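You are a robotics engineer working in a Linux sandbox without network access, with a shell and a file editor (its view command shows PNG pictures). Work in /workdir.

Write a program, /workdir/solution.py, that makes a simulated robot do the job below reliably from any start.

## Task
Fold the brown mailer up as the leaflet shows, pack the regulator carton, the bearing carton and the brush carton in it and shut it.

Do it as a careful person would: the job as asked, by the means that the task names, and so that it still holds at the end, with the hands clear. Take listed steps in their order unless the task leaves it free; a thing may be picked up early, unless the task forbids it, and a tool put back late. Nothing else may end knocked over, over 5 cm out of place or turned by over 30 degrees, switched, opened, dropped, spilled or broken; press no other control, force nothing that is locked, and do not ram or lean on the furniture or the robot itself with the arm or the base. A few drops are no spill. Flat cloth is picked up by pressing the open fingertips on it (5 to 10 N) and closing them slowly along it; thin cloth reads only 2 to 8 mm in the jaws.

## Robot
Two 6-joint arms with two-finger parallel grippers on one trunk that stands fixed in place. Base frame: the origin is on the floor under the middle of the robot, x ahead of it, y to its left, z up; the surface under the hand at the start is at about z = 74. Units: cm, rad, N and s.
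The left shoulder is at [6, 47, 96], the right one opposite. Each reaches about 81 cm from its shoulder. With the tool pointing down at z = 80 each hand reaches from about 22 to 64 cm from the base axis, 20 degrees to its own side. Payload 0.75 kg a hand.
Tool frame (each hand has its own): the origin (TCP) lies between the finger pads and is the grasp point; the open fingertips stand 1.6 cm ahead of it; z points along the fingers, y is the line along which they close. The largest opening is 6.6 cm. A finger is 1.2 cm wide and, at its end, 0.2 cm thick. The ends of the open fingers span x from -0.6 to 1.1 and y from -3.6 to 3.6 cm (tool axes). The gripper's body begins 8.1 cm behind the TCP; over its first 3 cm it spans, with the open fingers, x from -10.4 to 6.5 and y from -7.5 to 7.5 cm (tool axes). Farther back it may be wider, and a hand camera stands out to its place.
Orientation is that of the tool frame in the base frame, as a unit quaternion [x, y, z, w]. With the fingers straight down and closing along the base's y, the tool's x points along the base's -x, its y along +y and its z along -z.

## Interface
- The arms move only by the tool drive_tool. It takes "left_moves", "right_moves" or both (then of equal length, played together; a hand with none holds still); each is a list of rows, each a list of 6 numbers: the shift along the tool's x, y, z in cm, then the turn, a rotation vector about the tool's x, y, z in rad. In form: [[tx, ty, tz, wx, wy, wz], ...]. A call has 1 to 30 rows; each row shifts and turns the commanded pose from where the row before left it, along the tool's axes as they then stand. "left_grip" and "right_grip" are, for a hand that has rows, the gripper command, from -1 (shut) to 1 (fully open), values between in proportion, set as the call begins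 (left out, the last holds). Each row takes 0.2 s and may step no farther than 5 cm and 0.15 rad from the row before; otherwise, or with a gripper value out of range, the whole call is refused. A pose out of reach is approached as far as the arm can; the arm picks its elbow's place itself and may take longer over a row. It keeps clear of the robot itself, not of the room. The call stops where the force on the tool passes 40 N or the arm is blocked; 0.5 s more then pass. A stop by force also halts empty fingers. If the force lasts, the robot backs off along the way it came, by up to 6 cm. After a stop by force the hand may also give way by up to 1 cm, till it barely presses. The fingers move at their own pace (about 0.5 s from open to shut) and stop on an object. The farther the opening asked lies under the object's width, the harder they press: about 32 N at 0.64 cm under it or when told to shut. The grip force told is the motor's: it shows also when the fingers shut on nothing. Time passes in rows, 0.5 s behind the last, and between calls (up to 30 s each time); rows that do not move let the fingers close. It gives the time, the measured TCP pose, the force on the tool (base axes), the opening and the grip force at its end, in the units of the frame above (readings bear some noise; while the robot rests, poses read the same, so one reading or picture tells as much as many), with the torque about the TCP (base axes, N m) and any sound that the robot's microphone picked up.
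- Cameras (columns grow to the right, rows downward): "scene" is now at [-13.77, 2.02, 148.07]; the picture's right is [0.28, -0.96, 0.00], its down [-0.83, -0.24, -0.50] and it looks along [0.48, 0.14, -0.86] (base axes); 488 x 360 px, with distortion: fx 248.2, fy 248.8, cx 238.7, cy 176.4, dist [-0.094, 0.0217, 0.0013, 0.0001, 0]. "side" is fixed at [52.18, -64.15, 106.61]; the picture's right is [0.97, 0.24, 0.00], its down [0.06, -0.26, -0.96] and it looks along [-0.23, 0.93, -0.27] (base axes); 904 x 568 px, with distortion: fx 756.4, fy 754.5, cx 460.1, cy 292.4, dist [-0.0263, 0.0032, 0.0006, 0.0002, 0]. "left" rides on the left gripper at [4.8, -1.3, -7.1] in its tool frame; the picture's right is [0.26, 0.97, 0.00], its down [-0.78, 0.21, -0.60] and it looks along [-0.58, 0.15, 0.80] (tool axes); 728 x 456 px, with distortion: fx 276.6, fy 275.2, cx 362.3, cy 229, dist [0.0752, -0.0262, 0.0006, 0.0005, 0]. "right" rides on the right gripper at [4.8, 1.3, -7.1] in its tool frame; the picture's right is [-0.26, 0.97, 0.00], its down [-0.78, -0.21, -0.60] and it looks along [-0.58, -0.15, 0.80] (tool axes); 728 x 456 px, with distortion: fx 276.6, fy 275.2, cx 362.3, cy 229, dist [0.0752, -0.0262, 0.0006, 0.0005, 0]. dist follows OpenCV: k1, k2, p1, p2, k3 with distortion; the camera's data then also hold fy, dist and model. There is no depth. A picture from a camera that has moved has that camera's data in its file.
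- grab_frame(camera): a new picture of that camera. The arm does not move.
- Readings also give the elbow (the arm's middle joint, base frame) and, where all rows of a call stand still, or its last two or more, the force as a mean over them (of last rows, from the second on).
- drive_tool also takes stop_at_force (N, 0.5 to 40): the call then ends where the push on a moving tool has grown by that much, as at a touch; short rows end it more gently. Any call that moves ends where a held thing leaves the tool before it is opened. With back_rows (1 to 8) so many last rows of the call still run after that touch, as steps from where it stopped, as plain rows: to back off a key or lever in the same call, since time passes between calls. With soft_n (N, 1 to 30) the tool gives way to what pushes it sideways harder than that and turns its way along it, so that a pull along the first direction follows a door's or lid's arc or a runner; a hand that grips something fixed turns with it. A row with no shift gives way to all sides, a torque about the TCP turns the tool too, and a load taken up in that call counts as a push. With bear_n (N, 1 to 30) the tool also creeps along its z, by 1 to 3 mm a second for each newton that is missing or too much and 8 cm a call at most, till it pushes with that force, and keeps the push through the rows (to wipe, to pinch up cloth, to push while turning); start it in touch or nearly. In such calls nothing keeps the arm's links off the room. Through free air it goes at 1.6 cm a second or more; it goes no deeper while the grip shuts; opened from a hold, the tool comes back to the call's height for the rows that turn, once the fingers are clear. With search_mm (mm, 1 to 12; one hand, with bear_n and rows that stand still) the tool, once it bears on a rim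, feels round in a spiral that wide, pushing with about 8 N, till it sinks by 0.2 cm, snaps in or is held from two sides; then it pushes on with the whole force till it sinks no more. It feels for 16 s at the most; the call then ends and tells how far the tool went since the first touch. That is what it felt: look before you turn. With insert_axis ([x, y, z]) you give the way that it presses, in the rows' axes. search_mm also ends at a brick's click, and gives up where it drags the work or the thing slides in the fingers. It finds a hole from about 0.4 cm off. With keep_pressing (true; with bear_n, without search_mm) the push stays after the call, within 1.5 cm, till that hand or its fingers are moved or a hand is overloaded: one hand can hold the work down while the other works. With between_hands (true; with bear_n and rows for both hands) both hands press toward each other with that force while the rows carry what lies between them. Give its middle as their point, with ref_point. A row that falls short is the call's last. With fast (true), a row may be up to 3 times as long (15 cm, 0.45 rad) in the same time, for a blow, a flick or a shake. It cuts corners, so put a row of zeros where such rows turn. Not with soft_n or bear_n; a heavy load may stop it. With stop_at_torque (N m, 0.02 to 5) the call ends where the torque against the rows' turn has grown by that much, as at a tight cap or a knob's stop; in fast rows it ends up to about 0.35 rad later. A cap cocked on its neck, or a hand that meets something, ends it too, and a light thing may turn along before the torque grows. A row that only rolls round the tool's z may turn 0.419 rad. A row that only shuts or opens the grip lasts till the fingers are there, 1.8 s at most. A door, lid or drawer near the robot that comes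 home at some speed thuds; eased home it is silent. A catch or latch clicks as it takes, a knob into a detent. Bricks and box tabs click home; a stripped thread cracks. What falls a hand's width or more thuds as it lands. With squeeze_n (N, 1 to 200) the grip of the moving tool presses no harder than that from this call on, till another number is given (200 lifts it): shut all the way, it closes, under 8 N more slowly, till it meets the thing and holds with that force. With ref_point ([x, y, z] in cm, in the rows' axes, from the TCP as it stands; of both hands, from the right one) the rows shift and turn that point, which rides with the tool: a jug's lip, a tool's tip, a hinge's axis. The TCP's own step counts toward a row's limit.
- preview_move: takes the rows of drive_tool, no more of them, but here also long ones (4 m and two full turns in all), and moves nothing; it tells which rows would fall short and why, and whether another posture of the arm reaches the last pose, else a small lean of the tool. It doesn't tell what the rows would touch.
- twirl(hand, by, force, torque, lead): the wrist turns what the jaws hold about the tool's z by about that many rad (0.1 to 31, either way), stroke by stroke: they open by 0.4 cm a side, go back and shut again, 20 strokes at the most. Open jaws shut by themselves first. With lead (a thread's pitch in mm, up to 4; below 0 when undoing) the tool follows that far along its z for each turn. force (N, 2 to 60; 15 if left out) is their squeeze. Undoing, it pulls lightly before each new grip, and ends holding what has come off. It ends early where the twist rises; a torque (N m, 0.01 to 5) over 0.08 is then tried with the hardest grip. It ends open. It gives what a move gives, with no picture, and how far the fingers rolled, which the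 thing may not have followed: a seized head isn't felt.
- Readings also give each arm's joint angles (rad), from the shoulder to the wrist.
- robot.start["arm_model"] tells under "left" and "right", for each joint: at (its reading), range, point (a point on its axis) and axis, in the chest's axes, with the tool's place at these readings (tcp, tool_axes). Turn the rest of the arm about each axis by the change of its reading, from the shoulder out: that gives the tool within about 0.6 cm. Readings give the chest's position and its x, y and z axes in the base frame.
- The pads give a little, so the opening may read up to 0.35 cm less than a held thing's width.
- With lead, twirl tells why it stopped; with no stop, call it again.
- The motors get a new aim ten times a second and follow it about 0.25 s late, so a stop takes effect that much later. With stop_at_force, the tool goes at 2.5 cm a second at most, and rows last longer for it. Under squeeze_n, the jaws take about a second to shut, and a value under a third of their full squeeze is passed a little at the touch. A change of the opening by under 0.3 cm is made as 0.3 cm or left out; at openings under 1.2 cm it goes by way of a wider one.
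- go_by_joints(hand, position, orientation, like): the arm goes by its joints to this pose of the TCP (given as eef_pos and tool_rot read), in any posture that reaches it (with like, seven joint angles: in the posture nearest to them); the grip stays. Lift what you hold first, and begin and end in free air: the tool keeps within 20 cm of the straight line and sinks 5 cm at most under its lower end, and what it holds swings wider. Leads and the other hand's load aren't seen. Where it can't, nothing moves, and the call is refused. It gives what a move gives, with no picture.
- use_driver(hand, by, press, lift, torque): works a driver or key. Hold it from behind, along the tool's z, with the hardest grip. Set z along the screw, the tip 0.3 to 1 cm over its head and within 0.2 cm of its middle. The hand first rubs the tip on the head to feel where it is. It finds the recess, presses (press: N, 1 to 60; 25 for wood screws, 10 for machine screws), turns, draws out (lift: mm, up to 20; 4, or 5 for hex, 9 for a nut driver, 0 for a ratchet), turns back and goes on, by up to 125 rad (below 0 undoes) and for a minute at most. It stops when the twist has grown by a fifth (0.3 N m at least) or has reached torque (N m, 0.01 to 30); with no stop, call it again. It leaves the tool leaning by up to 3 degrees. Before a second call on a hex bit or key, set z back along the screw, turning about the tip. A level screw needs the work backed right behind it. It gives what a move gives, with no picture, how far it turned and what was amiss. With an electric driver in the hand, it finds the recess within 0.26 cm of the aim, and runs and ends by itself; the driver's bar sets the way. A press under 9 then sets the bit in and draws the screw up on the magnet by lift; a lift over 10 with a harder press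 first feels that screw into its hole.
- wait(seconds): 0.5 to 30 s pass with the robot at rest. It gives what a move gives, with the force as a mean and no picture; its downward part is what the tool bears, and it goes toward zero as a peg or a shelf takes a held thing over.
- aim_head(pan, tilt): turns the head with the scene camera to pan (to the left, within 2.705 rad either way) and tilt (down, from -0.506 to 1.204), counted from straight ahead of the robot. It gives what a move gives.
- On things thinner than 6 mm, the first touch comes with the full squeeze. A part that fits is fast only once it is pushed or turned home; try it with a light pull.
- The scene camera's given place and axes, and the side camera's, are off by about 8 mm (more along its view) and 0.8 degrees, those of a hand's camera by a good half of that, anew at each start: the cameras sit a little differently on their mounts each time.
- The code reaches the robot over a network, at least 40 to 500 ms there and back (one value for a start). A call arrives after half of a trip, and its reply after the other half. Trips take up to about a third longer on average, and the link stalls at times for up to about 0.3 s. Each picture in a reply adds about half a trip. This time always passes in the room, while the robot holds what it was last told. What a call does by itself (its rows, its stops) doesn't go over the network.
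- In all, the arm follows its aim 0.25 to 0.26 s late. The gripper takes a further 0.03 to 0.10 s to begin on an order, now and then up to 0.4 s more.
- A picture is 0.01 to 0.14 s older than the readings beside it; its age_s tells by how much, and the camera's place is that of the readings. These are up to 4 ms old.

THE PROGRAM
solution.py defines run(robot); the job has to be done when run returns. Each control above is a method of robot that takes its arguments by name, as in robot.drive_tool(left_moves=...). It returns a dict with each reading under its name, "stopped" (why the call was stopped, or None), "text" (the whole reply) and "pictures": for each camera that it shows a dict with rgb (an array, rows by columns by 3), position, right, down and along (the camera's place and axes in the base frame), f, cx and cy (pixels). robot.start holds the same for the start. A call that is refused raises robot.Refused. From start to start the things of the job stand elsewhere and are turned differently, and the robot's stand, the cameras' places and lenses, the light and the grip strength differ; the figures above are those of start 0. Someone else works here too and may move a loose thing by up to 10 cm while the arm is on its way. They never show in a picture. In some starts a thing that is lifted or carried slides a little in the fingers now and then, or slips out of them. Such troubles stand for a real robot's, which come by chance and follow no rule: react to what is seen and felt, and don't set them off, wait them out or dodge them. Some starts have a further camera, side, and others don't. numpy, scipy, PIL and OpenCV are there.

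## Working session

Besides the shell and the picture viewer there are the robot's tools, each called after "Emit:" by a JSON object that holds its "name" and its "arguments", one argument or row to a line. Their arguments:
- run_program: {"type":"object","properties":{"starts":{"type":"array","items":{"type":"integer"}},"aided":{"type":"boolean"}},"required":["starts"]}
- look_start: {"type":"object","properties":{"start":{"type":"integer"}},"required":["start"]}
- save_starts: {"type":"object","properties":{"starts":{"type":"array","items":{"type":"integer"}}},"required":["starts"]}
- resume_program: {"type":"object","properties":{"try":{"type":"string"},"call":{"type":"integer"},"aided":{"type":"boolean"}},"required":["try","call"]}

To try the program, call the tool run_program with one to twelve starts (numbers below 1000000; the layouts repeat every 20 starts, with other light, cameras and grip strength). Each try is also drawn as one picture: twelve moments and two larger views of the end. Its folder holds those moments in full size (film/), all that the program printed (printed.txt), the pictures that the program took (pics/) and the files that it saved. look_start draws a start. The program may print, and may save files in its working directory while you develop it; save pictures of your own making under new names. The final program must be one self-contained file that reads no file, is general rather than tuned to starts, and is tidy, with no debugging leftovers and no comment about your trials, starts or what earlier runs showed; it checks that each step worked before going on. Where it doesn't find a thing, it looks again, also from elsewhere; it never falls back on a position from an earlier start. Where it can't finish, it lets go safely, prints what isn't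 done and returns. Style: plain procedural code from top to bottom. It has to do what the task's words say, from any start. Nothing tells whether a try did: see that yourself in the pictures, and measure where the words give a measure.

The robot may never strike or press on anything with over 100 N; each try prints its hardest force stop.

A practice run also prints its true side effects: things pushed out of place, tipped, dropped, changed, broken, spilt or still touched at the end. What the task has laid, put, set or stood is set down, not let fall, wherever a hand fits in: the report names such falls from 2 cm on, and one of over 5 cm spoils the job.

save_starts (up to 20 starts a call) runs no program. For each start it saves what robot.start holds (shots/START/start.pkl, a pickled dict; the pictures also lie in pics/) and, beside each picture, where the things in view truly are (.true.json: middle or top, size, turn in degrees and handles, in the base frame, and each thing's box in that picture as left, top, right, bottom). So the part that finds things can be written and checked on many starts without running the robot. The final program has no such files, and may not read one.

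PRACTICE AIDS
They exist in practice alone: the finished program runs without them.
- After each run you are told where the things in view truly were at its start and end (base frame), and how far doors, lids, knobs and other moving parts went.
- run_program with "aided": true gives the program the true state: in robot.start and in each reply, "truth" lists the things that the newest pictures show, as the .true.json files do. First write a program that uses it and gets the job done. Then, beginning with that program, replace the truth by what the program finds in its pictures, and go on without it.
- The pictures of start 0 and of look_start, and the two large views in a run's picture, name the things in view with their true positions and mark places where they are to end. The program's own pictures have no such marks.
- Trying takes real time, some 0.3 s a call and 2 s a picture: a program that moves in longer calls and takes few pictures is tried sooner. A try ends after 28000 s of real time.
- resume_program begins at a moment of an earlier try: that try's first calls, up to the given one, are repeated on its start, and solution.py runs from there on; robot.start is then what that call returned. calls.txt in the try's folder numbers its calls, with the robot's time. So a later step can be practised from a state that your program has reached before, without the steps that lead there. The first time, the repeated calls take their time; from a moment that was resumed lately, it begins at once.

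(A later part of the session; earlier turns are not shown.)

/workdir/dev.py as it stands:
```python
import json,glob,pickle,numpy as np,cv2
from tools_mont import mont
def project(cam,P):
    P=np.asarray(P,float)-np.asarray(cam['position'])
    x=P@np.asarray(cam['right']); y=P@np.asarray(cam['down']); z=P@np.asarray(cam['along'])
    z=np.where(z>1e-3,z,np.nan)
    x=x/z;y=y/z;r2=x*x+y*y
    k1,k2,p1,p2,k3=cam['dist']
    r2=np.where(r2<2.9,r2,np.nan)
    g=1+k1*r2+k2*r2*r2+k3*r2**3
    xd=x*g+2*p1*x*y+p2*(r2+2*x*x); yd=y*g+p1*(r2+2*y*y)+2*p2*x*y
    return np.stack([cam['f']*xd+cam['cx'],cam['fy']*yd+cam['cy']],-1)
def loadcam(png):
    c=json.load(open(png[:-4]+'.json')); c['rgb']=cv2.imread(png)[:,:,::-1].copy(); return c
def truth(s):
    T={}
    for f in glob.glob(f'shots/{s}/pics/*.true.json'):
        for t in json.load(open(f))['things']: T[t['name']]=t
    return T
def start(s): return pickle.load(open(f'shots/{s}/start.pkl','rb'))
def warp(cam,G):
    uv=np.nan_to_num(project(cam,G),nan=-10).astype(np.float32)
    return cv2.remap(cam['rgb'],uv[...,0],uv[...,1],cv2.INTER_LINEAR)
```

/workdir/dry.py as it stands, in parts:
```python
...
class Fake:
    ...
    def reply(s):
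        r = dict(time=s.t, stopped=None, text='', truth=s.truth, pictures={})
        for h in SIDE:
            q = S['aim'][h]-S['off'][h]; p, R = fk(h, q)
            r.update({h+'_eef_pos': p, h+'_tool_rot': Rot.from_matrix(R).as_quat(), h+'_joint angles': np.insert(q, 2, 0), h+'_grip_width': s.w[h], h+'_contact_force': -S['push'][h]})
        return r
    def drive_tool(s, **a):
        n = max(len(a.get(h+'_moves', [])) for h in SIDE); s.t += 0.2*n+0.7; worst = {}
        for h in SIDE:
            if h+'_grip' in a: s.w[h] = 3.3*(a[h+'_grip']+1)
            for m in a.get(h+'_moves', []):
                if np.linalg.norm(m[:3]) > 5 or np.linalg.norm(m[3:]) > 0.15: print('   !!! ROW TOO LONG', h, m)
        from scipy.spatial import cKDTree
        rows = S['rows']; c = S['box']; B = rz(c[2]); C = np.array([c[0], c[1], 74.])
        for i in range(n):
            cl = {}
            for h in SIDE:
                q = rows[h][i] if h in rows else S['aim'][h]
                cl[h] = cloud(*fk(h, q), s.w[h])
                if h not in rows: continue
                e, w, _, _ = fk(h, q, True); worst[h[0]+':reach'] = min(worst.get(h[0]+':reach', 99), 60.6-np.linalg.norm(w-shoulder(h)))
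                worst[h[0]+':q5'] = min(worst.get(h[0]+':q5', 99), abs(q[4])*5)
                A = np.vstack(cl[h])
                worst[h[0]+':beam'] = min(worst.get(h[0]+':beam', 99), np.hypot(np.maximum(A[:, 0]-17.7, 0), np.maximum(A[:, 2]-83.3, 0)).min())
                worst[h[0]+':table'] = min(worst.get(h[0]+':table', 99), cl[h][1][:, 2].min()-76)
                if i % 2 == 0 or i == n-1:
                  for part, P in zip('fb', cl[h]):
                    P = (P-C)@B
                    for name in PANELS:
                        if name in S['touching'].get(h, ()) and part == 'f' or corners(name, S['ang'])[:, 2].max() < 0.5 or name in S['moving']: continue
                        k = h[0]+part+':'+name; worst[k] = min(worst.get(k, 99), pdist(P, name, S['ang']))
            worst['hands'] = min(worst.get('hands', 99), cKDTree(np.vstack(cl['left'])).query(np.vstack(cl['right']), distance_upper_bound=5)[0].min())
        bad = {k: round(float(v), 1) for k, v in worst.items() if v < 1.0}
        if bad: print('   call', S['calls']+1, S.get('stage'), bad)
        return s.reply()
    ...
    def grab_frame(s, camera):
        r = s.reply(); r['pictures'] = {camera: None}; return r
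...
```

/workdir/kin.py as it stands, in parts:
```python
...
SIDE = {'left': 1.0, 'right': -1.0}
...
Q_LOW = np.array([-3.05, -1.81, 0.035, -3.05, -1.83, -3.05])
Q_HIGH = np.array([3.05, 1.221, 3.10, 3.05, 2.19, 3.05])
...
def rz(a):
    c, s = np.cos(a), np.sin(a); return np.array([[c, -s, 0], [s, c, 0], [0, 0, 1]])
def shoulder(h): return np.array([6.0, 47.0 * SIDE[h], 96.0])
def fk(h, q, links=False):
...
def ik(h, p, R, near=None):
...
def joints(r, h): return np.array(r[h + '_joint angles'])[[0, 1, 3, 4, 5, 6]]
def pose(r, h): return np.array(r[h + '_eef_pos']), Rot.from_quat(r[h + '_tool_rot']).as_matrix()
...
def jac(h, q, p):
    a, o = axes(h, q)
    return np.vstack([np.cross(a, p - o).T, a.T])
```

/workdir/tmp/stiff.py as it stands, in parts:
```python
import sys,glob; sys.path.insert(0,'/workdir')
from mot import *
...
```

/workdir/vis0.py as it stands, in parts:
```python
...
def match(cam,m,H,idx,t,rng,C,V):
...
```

```bash
cd /workdir && cat > mot.py <<'E'
import numpy as np, pickle, re
from kin import *
S = {}
STIFF = np.array([80., 280., 300., 40., 130., 20.])
SLACK = np.array([0.002, 0.010, 0.009, 0.005, 0.006, 0.004])
TABLE = 74.0
UP = np.array([0, 0, 1.])
OTHER = {'left': 'right', 'right': 'left'}
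def V(*a): return np.array(a, float)
def unit(v):
    v = np.asarray(v, float); return v / np.linalg.norm(v)
def cs(a): return np.cos(np.radians(a)), np.sin(np.radians(a))
def turn(axis, a): return Rot.from_rotvec(np.radians(a) * unit(axis)).as_matrix()
def note(*a):
    if 'fake' in S: return
    print(*[np.round(x, 2) if isinstance(x, (np.ndarray, float)) else x for x in a], file=S['file'], flush=True)
def keep(r):
    S['calls'] += 1
    if 'left_eef_pos' in r: S['r'] = {k: v for k, v in r.items() if k != 'pictures'}
    if 'truth' in r: S['T'].update({t['name'].replace('brown mailer', '').strip(): t for t in r['truth']})
    return r
def mark(name):
    S['stage'] = 'after ' + name
    if 'fake' in S: return
    note('MARK', name, S['calls'], 't', S['r']['time'])
    pickle.dump({k: v for k, v in S.items() if k != 'file'}, open(f'mark_{name}.pkl', 'wb'))
def restore(path):
    S.update(pickle.load(open(path, 'rb'))); S['file'] = open('log.txt', 'w')
def snap(tag):
    if 'fake' in S and tag in S['fake'].want: S['fake'].snap(tag)
def begin(robot):
    S.update(calls=-1, file=open('log.txt', 'w') if 'fake' not in S else None, T={}, ang={}, touching={}, moving=(), verbose=0); keep(robot.start)
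    S['cmd'] = {h: pose(robot.start, h) for h in SIDE}
    S['off'] = {h: np.zeros(6) for h in SIDE}
    S['lead'] = {h: np.zeros(6) for h in SIDE}
    S['aim'] = {h: q_now(h) for h in SIDE}
    S['push'] = {h: np.zeros(3) for h in SIDE}
def q_now(h):
    q = joints(S['r'], h); p = fk(h, q)[0]
    return q + np.linalg.pinv(jac(h, q, p)[:3], 0.05) @ (S['r'][h + '_eef_pos'] - p) + S['off'][h]
def tip_of(h, q):
    p, R = fk(h, q); return p + 1.6 * R[:, 2], R
def tip(h): return tip_of(h, q_now(h))
def aim(h): return (*tip_of(h, S['aim'][h]), S['push'][h])
def between(a, b, t):
    w = Rot.from_matrix(a[1].T @ b[1]).as_rotvec()
    fa, fb = [x[2] if len(x) > 2 else np.zeros(3) for x in (a, b)]
    return a[0] + (b[0] - a[0]) * t, a[1] @ Rot.from_rotvec(w * t).as_matrix(), fa + (fb - fa) * t
def steps(a, b, step, turn=0.125):
    return int(max(1, np.ceil(np.linalg.norm(b[0]-a[0]) / step), np.ceil(Rot.from_matrix(a[1].T @ b[1]).magnitude() / turn)))
def solve(h, t, near=None):
    q = ik(h, t[0] - 1.6 * t[1][:, 2], t[1], near)
    if q is None or (q - S['off'][h] < Q_LOW).any() or (q - S['off'][h] > Q_HIGH).any(): raise ValueError(f'{h} cannot reach {t[0].round(1)} {t[1][:,2].round(2)} {q}')
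    return q
def move(robot, paths, grips={}, step=3.0, free=False, **opt):
    dense = {h: [aim(h)] for h in paths}
    for k in range(max(len(v) for v in paths.values())):
        ends = {h: (dense[h][-1], v[min(k, len(v)-1)]) for h, v in paths.items()}
        n = max(steps(a, b, step) for a, b in ends.values())
        for h, (a, b) in ends.items():
            dense[h] += [between(a, b, (i+1)/n) for i in range(n)]
    plan = {}
    for h, v in dense.items():
        q, lead = S['aim'][h], S['lead'][h]; plan[h] = [(q, lead, S['cmd'][h], None)]
        for t in v[1:]:
            q2 = solve(h, t, q); lead = np.clip(lead + 4 * (q2 - q), -SLACK, SLACK); q = q2
            plan[h].append((q, lead, fk(h, q + lead - S['off'][h] + jac(h, q, t[0])[:3].T @ t[2] / 100 / STIFF), t[2]))
    for i0 in range(0, len(v) - 1, 30):
        args = dict(opt); S['rows'] = {}
        for h, v in plan.items():
            seg = [s[2] for s in v[i0:i0+31]]; S['rows'][h] = [s[0] for s in v[i0+1:i0+31]]
            args[h+'_moves'] = [[round(float(x), 5) for x in (*(a[1].T @ (b[0]-a[0])), *Rot.from_matrix(a[1].T @ b[1]).as_rotvec())] for a, b in zip(seg, seg[1:])]
            S['aim'][h], S['lead'][h], S['cmd'][h], S['push'][h] = v[i0 + len(seg) - 1]
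            if h in grips: args[h+'_grip'] = grips[h]
        r = keep(robot.drive_tool(**args))
        extra = [l for l in r['text'].split('\n') if not re.match(r'stops so far|left_|right_|chest|head|time|(left|right) joints', l)]
        for h in (paths if S['verbose'] or extra else []): note(S['calls'], h[0], 'aim', local(aim(h)[0]), 'err', (tip(h)[0] - aim(h)[0]) @ rz(S['box'][2]), 'F', (r[h+'_contact_force'] @ rz(S['box'][2])).round(0), 'w', r[h+'_grip_width'], *[e[:110] for e in extra])
        if r['stopped'] or 'short by' in r['text']:
            for h in SIDE:
                if h in paths or S['push'][h].any(): S['aim'][h], S['cmd'][h], S['lead'][h], S['push'][h] = q_now(h), pose(r, h), np.zeros(6), np.zeros(3)
            for h in paths:
                row = re.search(r'in row (\d+)', r['text'])
                if row and "row's line" in r['text']:
                    a, b = [s[2] for s in plan[h][i0 + int(row[1]) - 1:][:2]]
                    d = b[0] - a[0]
                    S['cmd'][h] = (a[0] + d * (d @ (pose(r, h)[0] - a[0])) / (d @ d + 1e-9), b[1])
            return False
    if free:
        for h in paths:
            S['cmd'][h] = between(S['cmd'][h], fk(h, q_now(h) - S['off'][h] + S['lead'][h]), 0.7)[:2]
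    return True
def look(robot, c):
    return keep(robot.grab_frame(camera=c))['pictures'][c]
def local(p): return (p - V(*S['box'][:2], TABLE)) @ rz(S['box'][2])
def at(p, R, f=(0, 0, 0)):
    B = rz(S['box'][2]); return V(*S['box'][:2], TABLE) + B @ p, B @ R, B @ f
def sign(h): return -SIDE[h]
def tool(h, yaw, tilt, roll=0):
    s = sign(h); (c, n), (ct, st) = cs(yaw), cs(tilt)
    z, x = -V(s * c * st, n * st, ct), V(-s * n, c, 0)
    return np.column_stack([x, np.cross(z, x), z]) @ rz(np.radians(-s * roll))
def swing(h, t):
    a, b = S['aim'][h], solve(h, t)
    return [tip_of(h, a + (b - a) * k) for k in np.linspace(0, 1, 2 + int(np.abs(b - a).max() / 0.11))[1:]]
def lifted(t, d, back=0): return t[0] + UP * d - t[1][:, 2] * back, t[1]
def feel(robot, h, force, shift=(0, 0, 0)):
    p, R = tip(h); S['aim'][h] = q_now(h); S['lead'][h] = np.zeros(6)
    return move(robot, {h: [(p + shift, R, np.asarray(force, float))]})
def rep(tag, *names):
    T = S['T']; m = T['']
    short = lambda n: ''.join(w[0] for w in n.split())
    note('   ', S['calls'], tag, m['centre'], m['yaw'], m['tilt'], ' '.join(f"{short(n)}={t['now']}" for n, t in T.items() if 'now' in t and abs(t['now']) > 0.25 and (not names or any(k in n for k in names))))
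def true_box():
    if 'fake' in S: return
    T = S['T']; ax = T['right outer wall']['axis']; a, b = V(*T['right outer wall']['pivot']), V(*T['left outer wall']['pivot'])
    yaw = np.arctan2(*(a - b)[1::-1]); S['box'] = V(*T['']['centre'][:2], np.radians(T['']['yaw']) if abs(np.degrees(yaw) - T['']['yaw']) > 0.7 else yaw)
E
cat > steps.py <<'E'
from mot import *
from geo import *
def hold(robot, h, u, v, R, force=24):
    S['touching'][h] = ('base',)
    move(robot, {h: [at(V(u, v, 3), R), at(V(u, v, 1.2), R)]}, {h: -1}, free=True)
    move(robot, {h: [at(V(u, v, 0.5), R, (0, 0, -8))]}, step=0.4)
    feel(robot, h, -UP * force)
def let_go(robot, h, up=3):
    move(robot, {h: [tip(h), lifted(tip(h), up)]}, free=True)
def lower_finger(h, p, R):
    return p + R[:, 1] * np.sign(R[2, 1]) * 1.65
def catch_edge(robot, h, edge, R, inward, force, flicks=1):
    B = rz(S['box'][2]); d = B @ inward
    spot = lambda z: at(lower_finger(h, V(*edge, z) - 0.6 * inward, R), R)
    move(robot, {h: [spot(3), spot(1.0)]}, {h: 0}, free=True)
    move(robot, {h: [(*spot(0.1)[:2], -3 * UP)]}, step=0.45)
    feel(robot, h, -6 * UP)
    rest = tip(h)
    for k in range(flicks + 1):
        feel(robot, h, 3 * d, 0.4 * d)
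        feel(robot, h, force * d)
        if k == flicks: return
        p, R, f = aim(h)
        move(robot, {h: [(p + 0.9 * UP, R, f + 2 * UP)]}, step=0.45); rep('flick')
        move(robot, {h: [lifted(rest, 0.9), (*rest, -2 * UP)]}, step=0.5); rep('set')
def around(h, hinge, axis, angles, follow, force, deeper):
    p, R, f = aim(h); B = rz(S['box'][2]); c = at(hinge, B)[0]; out = []
    for a in angles:
        M = turn(B @ axis, a); k = min(1, a / 15)
        out.append((c + M @ (p + k * deeper * unit(f) - c), turn(B @ axis, a * follow) @ R, M @ (f + k * (force * unit(f) - f))))
    return out
def lift_back(robot):
    move(robot, {'left': swing('left', at(V(-16, 19, 10), tool('left', 0, 30))), 'right': swing('right', at(V(5, 1, 10), tool('right', -45, 35)))}, {'left': 0, 'right': -1}, step=4.5, free=True)
    hold(robot, 'right', 4, 1.5, tool('right', -45, 35))
    look(robot, 'scene'); snap('b0'); S['moving'] = ('back', 'lid', 'wingL')
    catch_edge(robot, 'left', (-13.72, 19.1), tool('left', 0, 30), V(1, 0, 0), 7)
    move(robot, {'left': around('left', V(0, 5.65, 0.15), V(1, 0, 0), (3, 8, 15, 25), 1, 2, 0.5)}, step=1.0); rep('25')
    move(robot, {'left': around('left', V(0, 5.65, 0.15), V(1, 0, 0), (10, 20, 30, 40, 52), 0.6, 2, 0)}, step=1.5); rep('77')
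    S['ang'].update(back=77); snap('b1'); look(robot, 'side')
    p, R, _ = aim('left')
    move(robot, {'left': [(p + rz(S['box'][2]) @ V(-5, 0, 0), R)]}, free=True); rep('free')
    S['ang'].update(back=32); S['moving'] = ()
def overfold_back(robot):
    let_go(robot, 'right'); S['touching']['right'] = ()
    R = tool('right', 0, 35)
    move(robot, {'right': [at(V(17.5, 0, 4), R)]}, free=True)
    hold(robot, 'right', 17.5, 0, R)
    def rod(a, u, r=13.5):
        c, s = cs(a); return at(V(u, 5.65 + r * c + 1.0 * s, 0.15 + r * s - 1.0 * c), tool('left', 0, 50))
    move(robot, {'left': [rod(50, -19), rod(20, -17), rod(20, -12)]}, {'left': -1}, free=True); snap('d0')
    S['moving'] = ('back', 'lid', 'wingL', 'tuck')
    move(robot, {'left': [rod(a, -11.5) for a in range(30, 101, 10)]}, step=2); rep('100'); S['ang'].update(back=100); snap('d1')
    move(robot, {'left': [rod(a, -11.5) for a in range(110, 141, 10)]}, step=2); rep('140'); S['ang'].update(back=140); snap('d2'); look(robot, 'side')
    move(robot, {'left': [rod(a, -11.5) for a in range(130, 69, -10)] + [rod(70, -19)]}, free=True); rep('free')
    S['ang'].update(back=82); S['moving'] = ()
def drag(robot, h, grab, goal):
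    B0 = S['box'].copy(); R = tool(h, 0, 0, 90)
    move(robot, {h: [at(V(*grab, 4), R), at(V(*grab, 1.2), R)]}, {h: 1}, free=True)
    move(robot, {h: [at(V(*grab, 0.4), R, (0, 0, -4))]}, step=0.4)
    feel(robot, h, -8 * UP)
    z = local(tip(h)[0])[2]; path = []
    for k in np.linspace(0, 1, 6)[1:]:
        S['box'] = B0 + (goal - B0) * k; path.append(at(V(*grab, z), R, (0, 0, -8)))
    for t in path:
        move(robot, {h: [t]}, step=0.7); rep('drag')
    let_go(robot, h, 4)
E
cat > solution.py <<'E'
import sys; sys.path.insert(0,'/workdir')
from steps import *
def run(robot):
    begin(robot)
    S['off']={'left':np.radians([0.3,-0.3,0.3,-0.4,-0.9,-0.6]),'right':np.radians([-1.5,0.7,-1,2.1,2.6,0.7])}
    S['aim']={h:q_now(h) for h in SIDE}
    S['box']=V(35.5,1.3,np.radians(-92.65)); S['verbose']=1
    lift_back(robot); mark('b')
    overfold_back(robot); mark('d')
    let_go(robot,'right')
    move(robot,{'right':[at(V(18,-3,12),tool('right',0,30))],'left':[at(V(-19,0,14),tool('left',0,30))]},free=True)
    drag(robot,'left',(-12,0),V(43,3,np.radians(-90))); mark('g')
    look(robot,'scene'); rep('end')
E
python dry.py 10 b1 d0 d2
```

```text
   call 1 None {'hands': 0.7}
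   call 3 None {'r:q5': 0.9}
   call 4 None {'r:q5': 0.9}
   call 5 None {'r:q5': 0.9}
time 14 calls 6Traceback (most recent call last):
  File "/workdir/dry.py", line 87, in <module>
    try: solution.run(r)
         ~~~~~~~~~~~~^^^
  File "/workdir/solution.py", line 8, in run
    lift_back(robot); mark('b')
    ~~~~~~~~~^^^^^^^
  File "/workdir/steps.py", line 36, in lift_back
    catch_edge(robot, 'left', (-13.72, 19.1), tool('left', 0, 30), V(1, 0, 0), 7)
    ~~~~~~~~~~^^^^^^^^^^^^^^^^^^^^^^^^^^^^^^^^^^^^^^^^^^^^^^^^^^^^^^^^^^^^^^^^^^^
  File "/workdir/steps.py", line 15, in catch_edge
    move(robot, {h: [spot(3), spot(1.0)]}, {h: 0}, free=True)
    ~~~~^^^^^^^^^^^^^^^^^^^^^^^^^^^^^^^^^^^^^^^^^^^^^^^^^^^^^
  File "/workdir/mot.py", line 66, in move
    q2 = solve(h, t, q); lead = np.clip(lead + 4 * (q2 - q), -SLACK, SLACK); q = q2
  File "/workdir/mot.py", line 53, in solve
    if q is None or (q - S['off'][h] < Q_LOW).any() or (q - S['off'][h] > Q_HIGH).any(): raise ValueError(f'{h} cannot reach {t[0].round(1)} {t[1][:,2].round(2)} {q}')
                                                                                         ^^^^^^^^^^^^^^^^^^^^^^^^^^^^^^^^^^^^^^^^^^^^^^^^^^^^^^^^^^^^^^^^^^^^^^^^^^^^^^
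ValueError: left cannot reach [55.2 13.3 75.8] [-0.02 -0.5  -0.87] [ 0.43250364  0.9618736   1.0843892   0.5953928   0.97170448 -3.067438  ]
```

View /workdir/tmp/d.png

```text
The path /workdir/tmp/d.png does not exist. Please provide a valid path.
```

```bash
cd /workdir && python - <<'E'
from mot import *
np.set_printoptions(linewidth=200,suppress=True,precision=2)
for z in (74,82,92):
  print('z',z,'tilt  ',*[f'{t:5d}' for t in range(-20,81,10)])
  for d in (25,32,40,47,54,60,66,72):
    row=[]
    for t in range(-20,81,10):
        R=ry(np.radians(180-t)); p=shoulder('right')+[d,0,0]; p[2]=z
        q=ik('right',p-1.6*R[:,2],R,np.array([0,0,1.5,0,1,0]))
        row.append('    -' if q is None or q[1]>1.221 else f'{q[4]:5.2f}')
    print('   d',d,'   ',*row)
E
```

```text
z 74 tilt     -20   -10     0    10    20    30    40    50    60    70    80
   d 25      0.84  0.62  0.39  0.12 -0.18 -0.55 -1.00 -1.49 -1.94     -     -
   d 32      1.00  0.77  0.53  0.27 -0.02 -0.34 -0.70 -1.10 -1.49 -1.83     -
   d 40      1.20  0.95  0.70  0.43  0.15 -0.15 -0.47 -0.81 -1.15 -1.46 -1.74
   d 47      1.43  1.15  0.87  0.59  0.31  0.02 -0.29 -0.60 -0.91 -1.21 -1.48
   d 54         -  1.42  1.09  0.78  0.48  0.19 -0.11 -0.41 -0.71 -0.99 -1.25
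   d 60         -     -     -  1.00  0.67  0.35  0.05 -0.25 -0.54 -0.81 -1.06
   d 66         -     -     -     -  0.94  0.56  0.24 -0.07 -0.36 -0.62 -0.87
   d 72         -     -     -     -     -     -  0.51  0.16 -0.14 -0.41     -
z 82 tilt     -20   -10     0    10    20    30    40    50    60    70    80
   d 25      1.10  0.91  0.72  0.51  0.28  0.01 -0.34 -0.82 -1.48 -2.11     -
   d 32      1.21  1.01  0.79  0.56  0.31  0.03 -0.28 -0.66 -1.10 -1.55 -1.95
   d 40      1.38  1.15  0.91  0.67  0.41  0.13 -0.17 -0.50 -0.86 -1.22 -1.56
   d 47      1.59  1.32  1.06  0.79  0.52  0.24 -0.06 -0.37 -0.69 -1.01 -1.32
   d 54         -  1.59  1.25  0.96  0.67  0.37  0.08 -0.22 -0.53 -0.83 -1.11
   d 60         -     -  1.63  1.16  0.83  0.52  0.22 -0.09 -0.38 -0.67 -0.94
   d 66         -     -     -     -  1.09  0.71  0.38  0.07 -0.22 -0.51 -0.77
   d 72         -     -     -     -     -     -  0.63  0.28 -0.03 -0.32 -0.58
z 92 tilt     -20   -10     0    10    20    30    40    50    60    70    80
   d 25      1.44  1.29  1.12  0.96  0.78  0.59  0.39  0.16 -0.14 -0.61 -1.56
   d 32      1.51  1.33  1.14  0.94  0.73  0.50  0.25 -0.03 -0.37 -0.79 -1.30
   d 40      1.65  1.43  1.21  0.98  0.75  0.50  0.23 -0.06 -0.39 -0.74 -1.13
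   d 47      1.85  1.58  1.33  1.07  0.82  0.55  0.27 -0.02 -0.33 -0.66 -0.99
   d 54         -  1.93  1.53  1.22  0.93  0.65  0.36  0.07 -0.24 -0.54 -0.85
   d 60         -     -     -  1.45  1.09  0.77  0.47  0.17 -0.13 -0.43 -0.72
   d 66         -     -     -     -     -  0.96  0.62  0.30 -0.00 -0.30 -0.58
   d 72         -     -     -     -     -     -  0.89  0.49  0.17 -0.14 -0.41
```

```bash
cd /workdir && python - <<'E'
s=open('mot.py').read()
s=s.replace("V(-s * n, c, 0)\n","V(s * n, -c, 0)\n")
open('mot.py','w').write(s)
s=open('steps.py').read()
s=s.replace("tool('right', -45, 35)","tool('right', -70, 30)").replace("at(V(-16, 19, 10), tool('left', 0, 30))","at(V(-16, 17, 10), tool('left', 0, 30))").replace("tool(h, 0, 0, 90)","tool(h, 0, 0)")
s=s.replace("    move(robot, {'left': swing('left', at(V(-16, 17, 10), tool('left', 0, 30))), 'right': swing('right', at(V(5, 1, 10), tool('right', -70, 30)))}, {'left': 0, 'right': -1}, step=4.5, free=True)",
"    for h, t in (('left', at(V(-16, 17, 10), tool('left', 0, 30))), ('right', at(V(5, 1, 10), tool('right', -70, 30)))): move(robot, {h: swing(h, t)}, step=4.5, free=True)")
open('steps.py','w').write(s)
E
python dry.py 10 b1 d0 d2
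```

```text
   call 17 None {'l:q5': 0.6}
   call 21 after b {'r:q5': 0.3}
   call 25 after b {'lf:wingL': -0.1}
time 48 calls 30Traceback (most recent call last):
  File "/workdir/dry.py", line 87, in <module>
    try: solution.run(r)
         ~~~~~~~~~~~~^^^
  File "/workdir/solution.py", line 11, in run
    move(robot,{'right':[at(V(18,-3,12),tool('right',0,30))],'left':[at(V(-19,0,14),tool('left',0,30))]},free=True)
    ~~~~^^^^^^^^^^^^^^^^^^^^^^^^^^^^^^^^^^^^^^^^^^^^^^^^^^^^^^^^^^^^^^^^^^^^^^^^^^^^^^^^^^^^^^^^^^^^^^^^^^^^^^^^^^^
  File "/workdir/mot.py", line 66, in move
    q2 = solve(h, t, q); lead = np.clip(lead + 4 * (q2 - q), -SLACK, SLACK); q = q2
  File "/workdir/mot.py", line 53, in solve
    if q is None or (q - S['off'][h] < Q_LOW).any() or (q - S['off'][h] > Q_HIGH).any(): raise ValueError(f'{h} cannot reach {t[0].round(1)} {t[1][:,2].round(2)} {q}')
                                                                                         ^^^^^^^^^^^^^^^^^^^^^^^^^^^^^^^^^^^^^^^^^^^^^^^^^^^^^^^^^^^^^^^^^^^^^^^^^^^^^^
ValueError: left cannot reach [36.4 20.3 88. ] [-0.02 -0.5  -0.87] [ 0.47673037  0.16093785  2.05213239 -2.4672739  -0.81503813  3.12767985]
```

View /workdir/tmp/d.png

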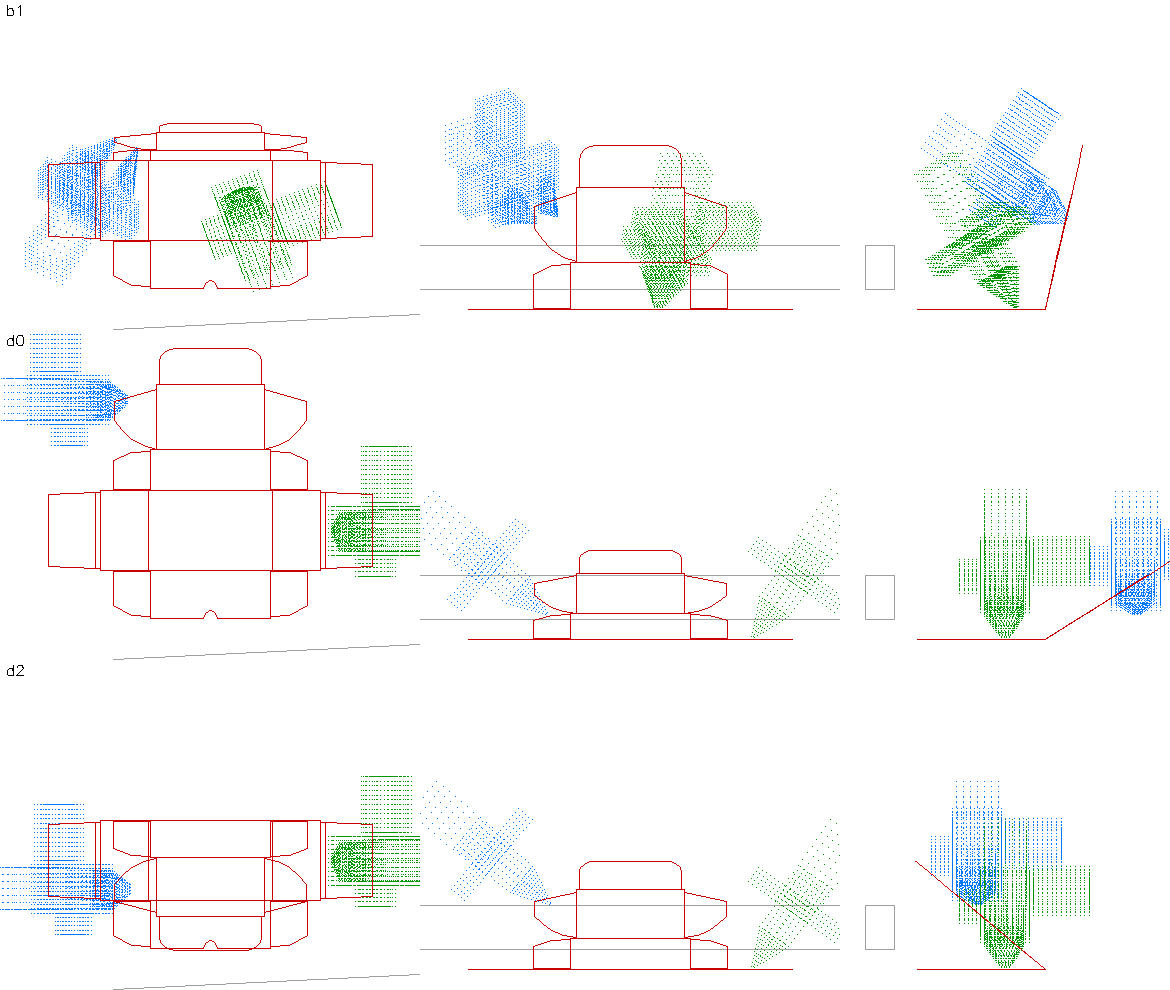

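```bash
cd /workdir && python - <<'E'
s=open('steps.py').read()
s=s.replace("(3, 8, 15, 25), 1, 2, 0.5)","(3, 8, 15, 25), 0.2, 2, 0.5)").replace("(10, 20, 30, 40, 52), 0.6, 2, 0)","(10, 20, 30, 42), 0.25, 2, 0)").replace("back=32","back=27").replace("back=77","back=67")
s=s.replace("    R = tool('right', 0, 35)\n","    R = tool('right', 10, 35)\n")
open('steps.py','w').write(s)
E
python dry.py 10
```

```text
   call 21 after b {'r:q5': 0.5}
   call 25 after b {'lf:wingL': -0.1}
   call 32 after d {'lb:wingL': -0.1}
   call 33 after d {'lb:wingL': -0.1}
   call 34 after d {'lb:wingL': -0.1}
   call 35 after d {'lb:lid': 0.7, 'lb:wingL': 0.5}
   call 36 after d {'lb:lid': 0.1, 'lb:wingL': -0.1}
   call 37 after d {'lb:lid': 0.3, 'lb:wingL': -0.1}
   call 38 after d {'lb:lid': 0.7, 'lb:wingL': -0.1}
   call 39 after d {'lb:wingL': -0.1}
   call 40 after d {'lb:wingL': -0.1}
time 60 calls 41
```

```bash
cd /workdir && sed -i "s/drag(robot,'left',(-12,0)/drag(robot,'left',(-18,0)/" solution.py && python dry.py 10
```

```text
   call 21 after b {'r:q5': 0.5}
   call 25 after b {'lf:wingL': -0.1}
   call 35 after d {'lb:wingL': 0.5}
   call 36 after d {'lb:wingL': -0.1}
   call 37 after d {'lb:wingL': 0.3}
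   call 38 after d {'lb:wingL': 0.8}
time 59 calls 41
```

Emit:
{"name": "run_program", "arguments": {
  "starts": [10],
  "aided": true
}}

```text
start 10: the program ran to its end; ended at 55 s after 41 calls; force stops 0; side effects: none; picture: runs/013_start10/film.png
truly, at the start (base frame, cm): brown mailer middle [35.5, 1.3, 74.1], turned -93.0 degrees; regulator carton middle [36.8, -30.8, 75.0], turned 1.0 degrees; brown mailer inside top [35.9, 1.3, 74.3], turned -93.0 degrees; bearing carton middle [62.8, -21.8, 74.8], turned 87.0 degrees; brush carton middle [48.1, -28.0, 74.8], turned 67.0 degrees; brown mailer front wall middle [26.4, 1.7, 74.1], turned to -0.0 degrees (shut 90.0, open 0.0); brown mailer back wall middle [44.6, 0.9, 74.1], turned to -0.0 degrees (shut 90.0, open 0.0); brown mailer right outer wall middle [34.9, -10.9, 74.1], turned to -0.0 degrees (shut 90.0, open 0.0); brown mailer left outer wall middle [36.0, 13.6, 74.1], turned to -0.0 degrees (shut 90.0, open 0.0); large heat sink middle [39.2, -43.3, 75.4], turned -84.0 degrees; brown mailer right front ear middle [26.0, -9.3, 74.1], turned to -0.0 degrees (shut 90.0, open 0.0); brown mailer right back ear middle [43.9, -10.1, 74.1], turned to 0.0 degrees (shut 90.0, open 0.0); brown mailer left front ear middle [27.0, 12.7, 74.1], turned to -0.0 degrees (shut 90.0, open 0.0); lead frame middle [49.9, -44.6, 74.4], turned -98.0 degrees; brown mailer left back ear middle [44.9, 11.9, 74.1], turned to 0.0 degrees (shut 90.0, open 0.0); brown mailer right wall top middle [34.8, -14.7, 74.1], turned to 0.0 degrees (shut 90.0, open 0.0)
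truly, at the end (base frame, cm): brown mailer middle [37.5, 1.0, 74.2], turned -94.0 degrees; regulator carton middle [36.8, -30.8, 75.0], turned 1.0 degrees; brown mailer inside top [37.9, 1.0, 74.3], turned -94.0 degrees; bearing carton middle [62.8, -21.8, 74.8], turned 87.0 degrees; brush carton middle [48.1, -28.0, 74.8], turned 67.0 degrees; brown mailer left inner wall middle [39.0, 20.8, 74.2], turned to -0.2 degrees (shut 90.0, open 0.0); brown mailer left wall top middle [38.7, 17.0, 74.2], turned to 0.2 degrees (shut 90.0, open 0.0); brown mailer left outer wall middle [38.4, 13.3, 74.2], turned to -0.0 degrees (shut 90.0, open 0.0); brown mailer left back ear middle [47.3, 11.3, 74.2], turned to 0.0 degrees (shut 90.0, open 0.0); brown mailer right inner wall middle [36.0, -18.8, 74.2], turned to 0.5 degrees (shut 90.0, open 0.0); brown mailer right wall top middle [36.3, -15.0, 74.2], turned to -0.5 degrees (shut 90.0, open 0.0); brown mailer left front ear middle [29.4, 12.6, 74.2], turned to 0.0 degrees (shut 90.0, open 0.0); brown mailer right outer wall middle [36.6, -11.3, 74.2], turned to 0.0 degrees (shut 90.0, open 0.0); brown mailer right front ear middle [27.8, -9.3, 74.2], turned to 0.0 degrees (shut 90.0, open 0.0); brown mailer left lid wing middle [56.3, 9.9, 74.2], turned to 0.2 degrees (shut 90.0, open 0.0); brown mailer back wall middle [46.6, 0.3, 74.2], turned to 0.0 degrees (shut 90.0, open 0.0)
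truly, parts that move: brown mailer front wall turns from 90 (shut) to 0 (open) degrees: -0 at the start, -0 to -0 on the way, 0 at the end; brown mailer back wall turns from 90 (shut) to 0 (open) degrees: -0 at the start, -0 to -0 on the way, 0 at the end; brown mailer right outer wall turns from 90 (shut) to 0 (open) degrees: -0 at the start, -0 to 0.1 on the way, 0 at the end; brown mailer left outer wall turns from 90 (shut) to 0 (open) degrees: -0 at the start, -0.1 to -0 on the way, -0 at the end; brown mailer right front ear turns from 90 (shut) to 0 (open) degrees: -0 at the start, -0 to -0 on the way, 0 at the end; brown mailer right back ear turns from 90 (shut) to 0 (open) degrees: 0 at the start, 0 to 0 on the way, 0 at the end; brown mailer left front ear turns from 90 (shut) to 0 (open) degrees: -0 at the start, -0 to -0 on the way, 0 at the end; brown mailer left back ear turns from 90 (shut) to 0 (open) degrees: 0 at the start, 0 to 0 on the way, 0 at the end
```

```bash
cd /workdir && cat $(ls -d runs/* | tail -1)/log.txt | cut -c1-150 | sed 's/  */ /g'
```

```text
1 l aim [-16. 17. 10.] err [-0.23 -0.17 -0.88] F [ 2. 7. -2.] w 6.6
2 r aim [ 5. 1. 10.] err [ 0.39 0.03 -0.37] F [-2. 0. 1.] w 6.6
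3 r aim [4. 1.5 1.2] err [-0.12 0.09 0.05] F [ 2. -1. 2.] w 0.0
4 r aim [4. 1.5 0.5] err [-0.09 0.02 -0.46] F [ 1. -1. 6.] w 0.0
5 r aim [3.91 1.52 0.04] err [ 0.01 -0.04 -0.08] F [-0. 0. 22.] w 0.0
7 l aim [-12.89 19.1 1.83] err [0.32 0.1 0.18] F [-2. -5. 2.] w 3.3
8 l aim [-12.89 19.1 0.92] err [0.23 0.04 0.17] F [-2. -5. 5.] w 3.29
9 l aim [-12.66 19.14 1.09] err [-0.06 -0.04 -0.02] F [ 0. -1. 2.] w 3.25
10 l aim [-12.32 19.1 1.07] err [ 0.7 -0.28 0.44] F [-3. -5. 1.] w 3.3
11 l aim [-11.61 18.82 1.51] err [ 2.83 -1.75 0.23] F [-1. -2. 0.] w 3.3
12 l aim [-11.61 18.82 2.41] err [ 2.76 -1.8 0.08] F [ 3. 5. -3.] w 3.3
 12 flick [35.5, 1.3, 74.1] -93.0 0 
13 l aim [-12.72 19.1 1.07] err [-0.18 -0.07 0.2 ] F [-0. -1. 2.] w 3.3
 13 set [35.5, 1.3, 74.1] -93.0 0 
14 l aim [-12.5 19.03 1.27] err [ 0.36 -0.49 0.03] F [-2. -2. 0.] w 3.31
15 l aim [-12.14 18.54 1.3 ] err [ 1.22 -0.66 0.21] F [ 0. 3. -1.] w 3.3
16 l aim [-11.64 16.84 6.64] err [ 0.72 -0.52 -0.25] F [ 3. 6. -3.] w 3.3
 16 25 [35.5, 1.3, 74.1] -93.0 0 
17 l aim [-11.64 9.63 12.46] err [ 0.53 -0.41 -0.05] F [ 3. 5. -1.] w 3.3
 17 77 [35.5, 1.3, 74.1] -93.0 0 
19 l aim [-16.64 9.63 12.46] err [-0.16 -0.18 -0.1 ] F [ 1. 4. -2.] w 3.3
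 19 free [35.5, 1.3, 74.1] -93.0 0 
MARK b 19 t 25.3
20 r aim [3.92 1.47 2.96] err [ 0.34 -0.08 -0.36] F [-4. 1. -3.] w 0.0
21 r aim [17.5 0. 4. ] err [-7.61 1.16 -0.83] F [-3. 3. -3.] w 0.0 right hand out of reach, approached as far as the arm can: row 6 (row 6: the a
22 r aim [17.5 -0. 1.2] err [-0.28 -0.01 0.78] F [ 2. -2. 2.] w 0.0
23 r aim [17.5 0. 0.5] err [ 0.16 -0. -0.38] F [-0. -2. 4.] w 0.0
24 r aim [17.66 -0. 0.12] err [-0.15 0.1 0. ] F [-5. 4. 18.] w 0.0
25 l aim [-12. 18.68 3.83] err [0.63 0.15 0.48] F [-1. -4. 2.] w 0.0
26 l aim [-11.5 4.29 13.62] err [-0.24 -0.03 0.04] F [ 1. 4. -2.] w 0.0
 26 100 [35.5, 1.3, 74.2] -93.0 0 rwt=-0.4 riw=0.5
27 l aim [-11.5 -4.05 9.59] err [-0.22 0.13 0.21] F [-0. 2. 2.] w 0.0
 27 140 [35.5, 1.3, 74.2] -93.0 0 rwt=-0.4 riw=0.5
29 l aim [-19. 11.21 12.49] err [-0.41 -0.15 -0.17] F [ 2. 4. -2.] w 0.0
 29 free [35.5, 1.3, 74.2] -93.0 0 rwt=-0.5 riw=0.5
MARK d 29 t 43.4
30 r aim [17.51 0.09 3.11] err [-0.05 -0.11 -0.24] F [-2. 2. -3.] w 0.0
31 r aim [18. -3. 12.] err [ 0.28 -0.11 -0.04] F [-2. 3. -2.] w 0.0
31 l aim [-19. 0. 14.] err [0.32 0.11 0.25] F [ 1. 3. -1.] w 0.0
32 l aim [-18. -0. 1.2] err [-0.44 0.02 0.14] F [ 0. -1. 2.] w 6.58
33 l aim [-18. 0. 0.4] err [-0.31 -0.05 0.03] F [-5. -4. 12.] w 6.5
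34 l aim [-18.31 -0.05 0.43] err [-0.01 0.01 -0.01] F [-3. -4. 10.] w 6.53
35 l aim [-16.63 -5.33 0.42] err [ 0.2 -1.09 0.01] F [-10. -15. 21.] w 6.43
 35 drag [35.5, 1.3, 74.2] -93.0 0 rwt=-0.5 lwt=0.9 liw=-0.4 riw=0.5
36 l aim [-16.97 -4. 0.42] err [ 0.96 -1.32 -0.02] F [ -6. -12. 15.] w 6.54
 36 drag [36.0, 1.0, 74.2] -93.0 0 rwt=-0.5 lwt=0.5 liw=-0.5 riw=0.5
37 l aim [-17.32 -2.67 0.42] err [ 1.46 -1.5 0. ] F [ -2. -12. 12.] w 6.58
 37 drag [36.9, 0.8, 74.1] -94.0 0 rwt=-0.5 riw=0.5
38 l aim [-17.66 -1.33 0.42] err [ 1.26 -1.24 0. ] F [ 1. -7. 10.] w 6.55
 38 drag [37.3, 1.0, 74.2] -94.0 0 rwt=-0.5 riw=0.5
39 l aim [-18. 0. 0.42] err [ 1.45 -1.46 -0.01] F [ -1. -11. 12.] w 6.57
 39 drag [37.5, 1.0, 74.2] -94.0 0 rwt=-0.5 riw=0.5
40 l aim [-16.55 -1.46 4.4 ] err [ 0.15 -0.05 -0.22] F [ 0. 0. -3.] w 6.58
MARK g 40 t 55.3
 41 end [37.5, 1.0, 74.2] -94.0 0 rwt=-0.5 riw=0.5
```

```bash
cd /workdir
grep -n "21 " runs/013_start10/calls.txt; cat runs/013_start10/printed.txt | head; python - <<'E'
import pickle
D=pickle.load(open('/workdir/runs/013_start10/mark_d.pkl','rb')); print(D['r']['text']); print(D['aim'])
E
```

```text
21:21 28.3 s drive_tool
time: 43.4
left_eef_pos: [47.53, 21.45, 87.44]
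left_tool_rot: [0.011, 0.902, -0.43, -0.022]
left_contact_force: [3.7, -2.2, -2.4]
left_moment: [-0.01, -0.07, 0.11]
left_grip_width: 0.0
left_finger_force: 20.5
left_joint angles: [0.232, 0.531, 0.0, 1.717, 1.08, 1.052, -0.447]
left_elbow: [25.79, 42.31, 118.79]
right_eef_pos: [34.27, -17.27, 75.1]
right_tool_rot: [-0.088, 0.956, 0.28, -0.005]
right_contact_force: [2.8, 3.9, 20.2]
right_moment: [0.22, 0.09, -0.02]
right_grip_width: 0.0
right_finger_force: 20.5
right_joint angles: [0.574, 0.553, 0.0, 2.094, 1.196, 0.543, -0.677]
right_elbow: [23.49, -35.68, 118.41]
left joints allow a turn about the tool's z of: [2.618, -3.491]
chest position: [-0.0, 0.03, 95.99]
chest axes: [[1.0, 0.0, 0.0002], [0.0, 1.0, -0.0002], [-0.0002, 0.0002, 1.0]]
head pan, tilt: [-0.164, 0.752]
{'left': array([ 0.24827071,  0.52256279,  1.71879317,  1.07273815,  1.02409969,
       -0.45445505]), 'right': array([ 0.54573244,  0.56425354,  2.07903661,  1.22555455,  0.59177342,
       -0.6577827 ])}
```

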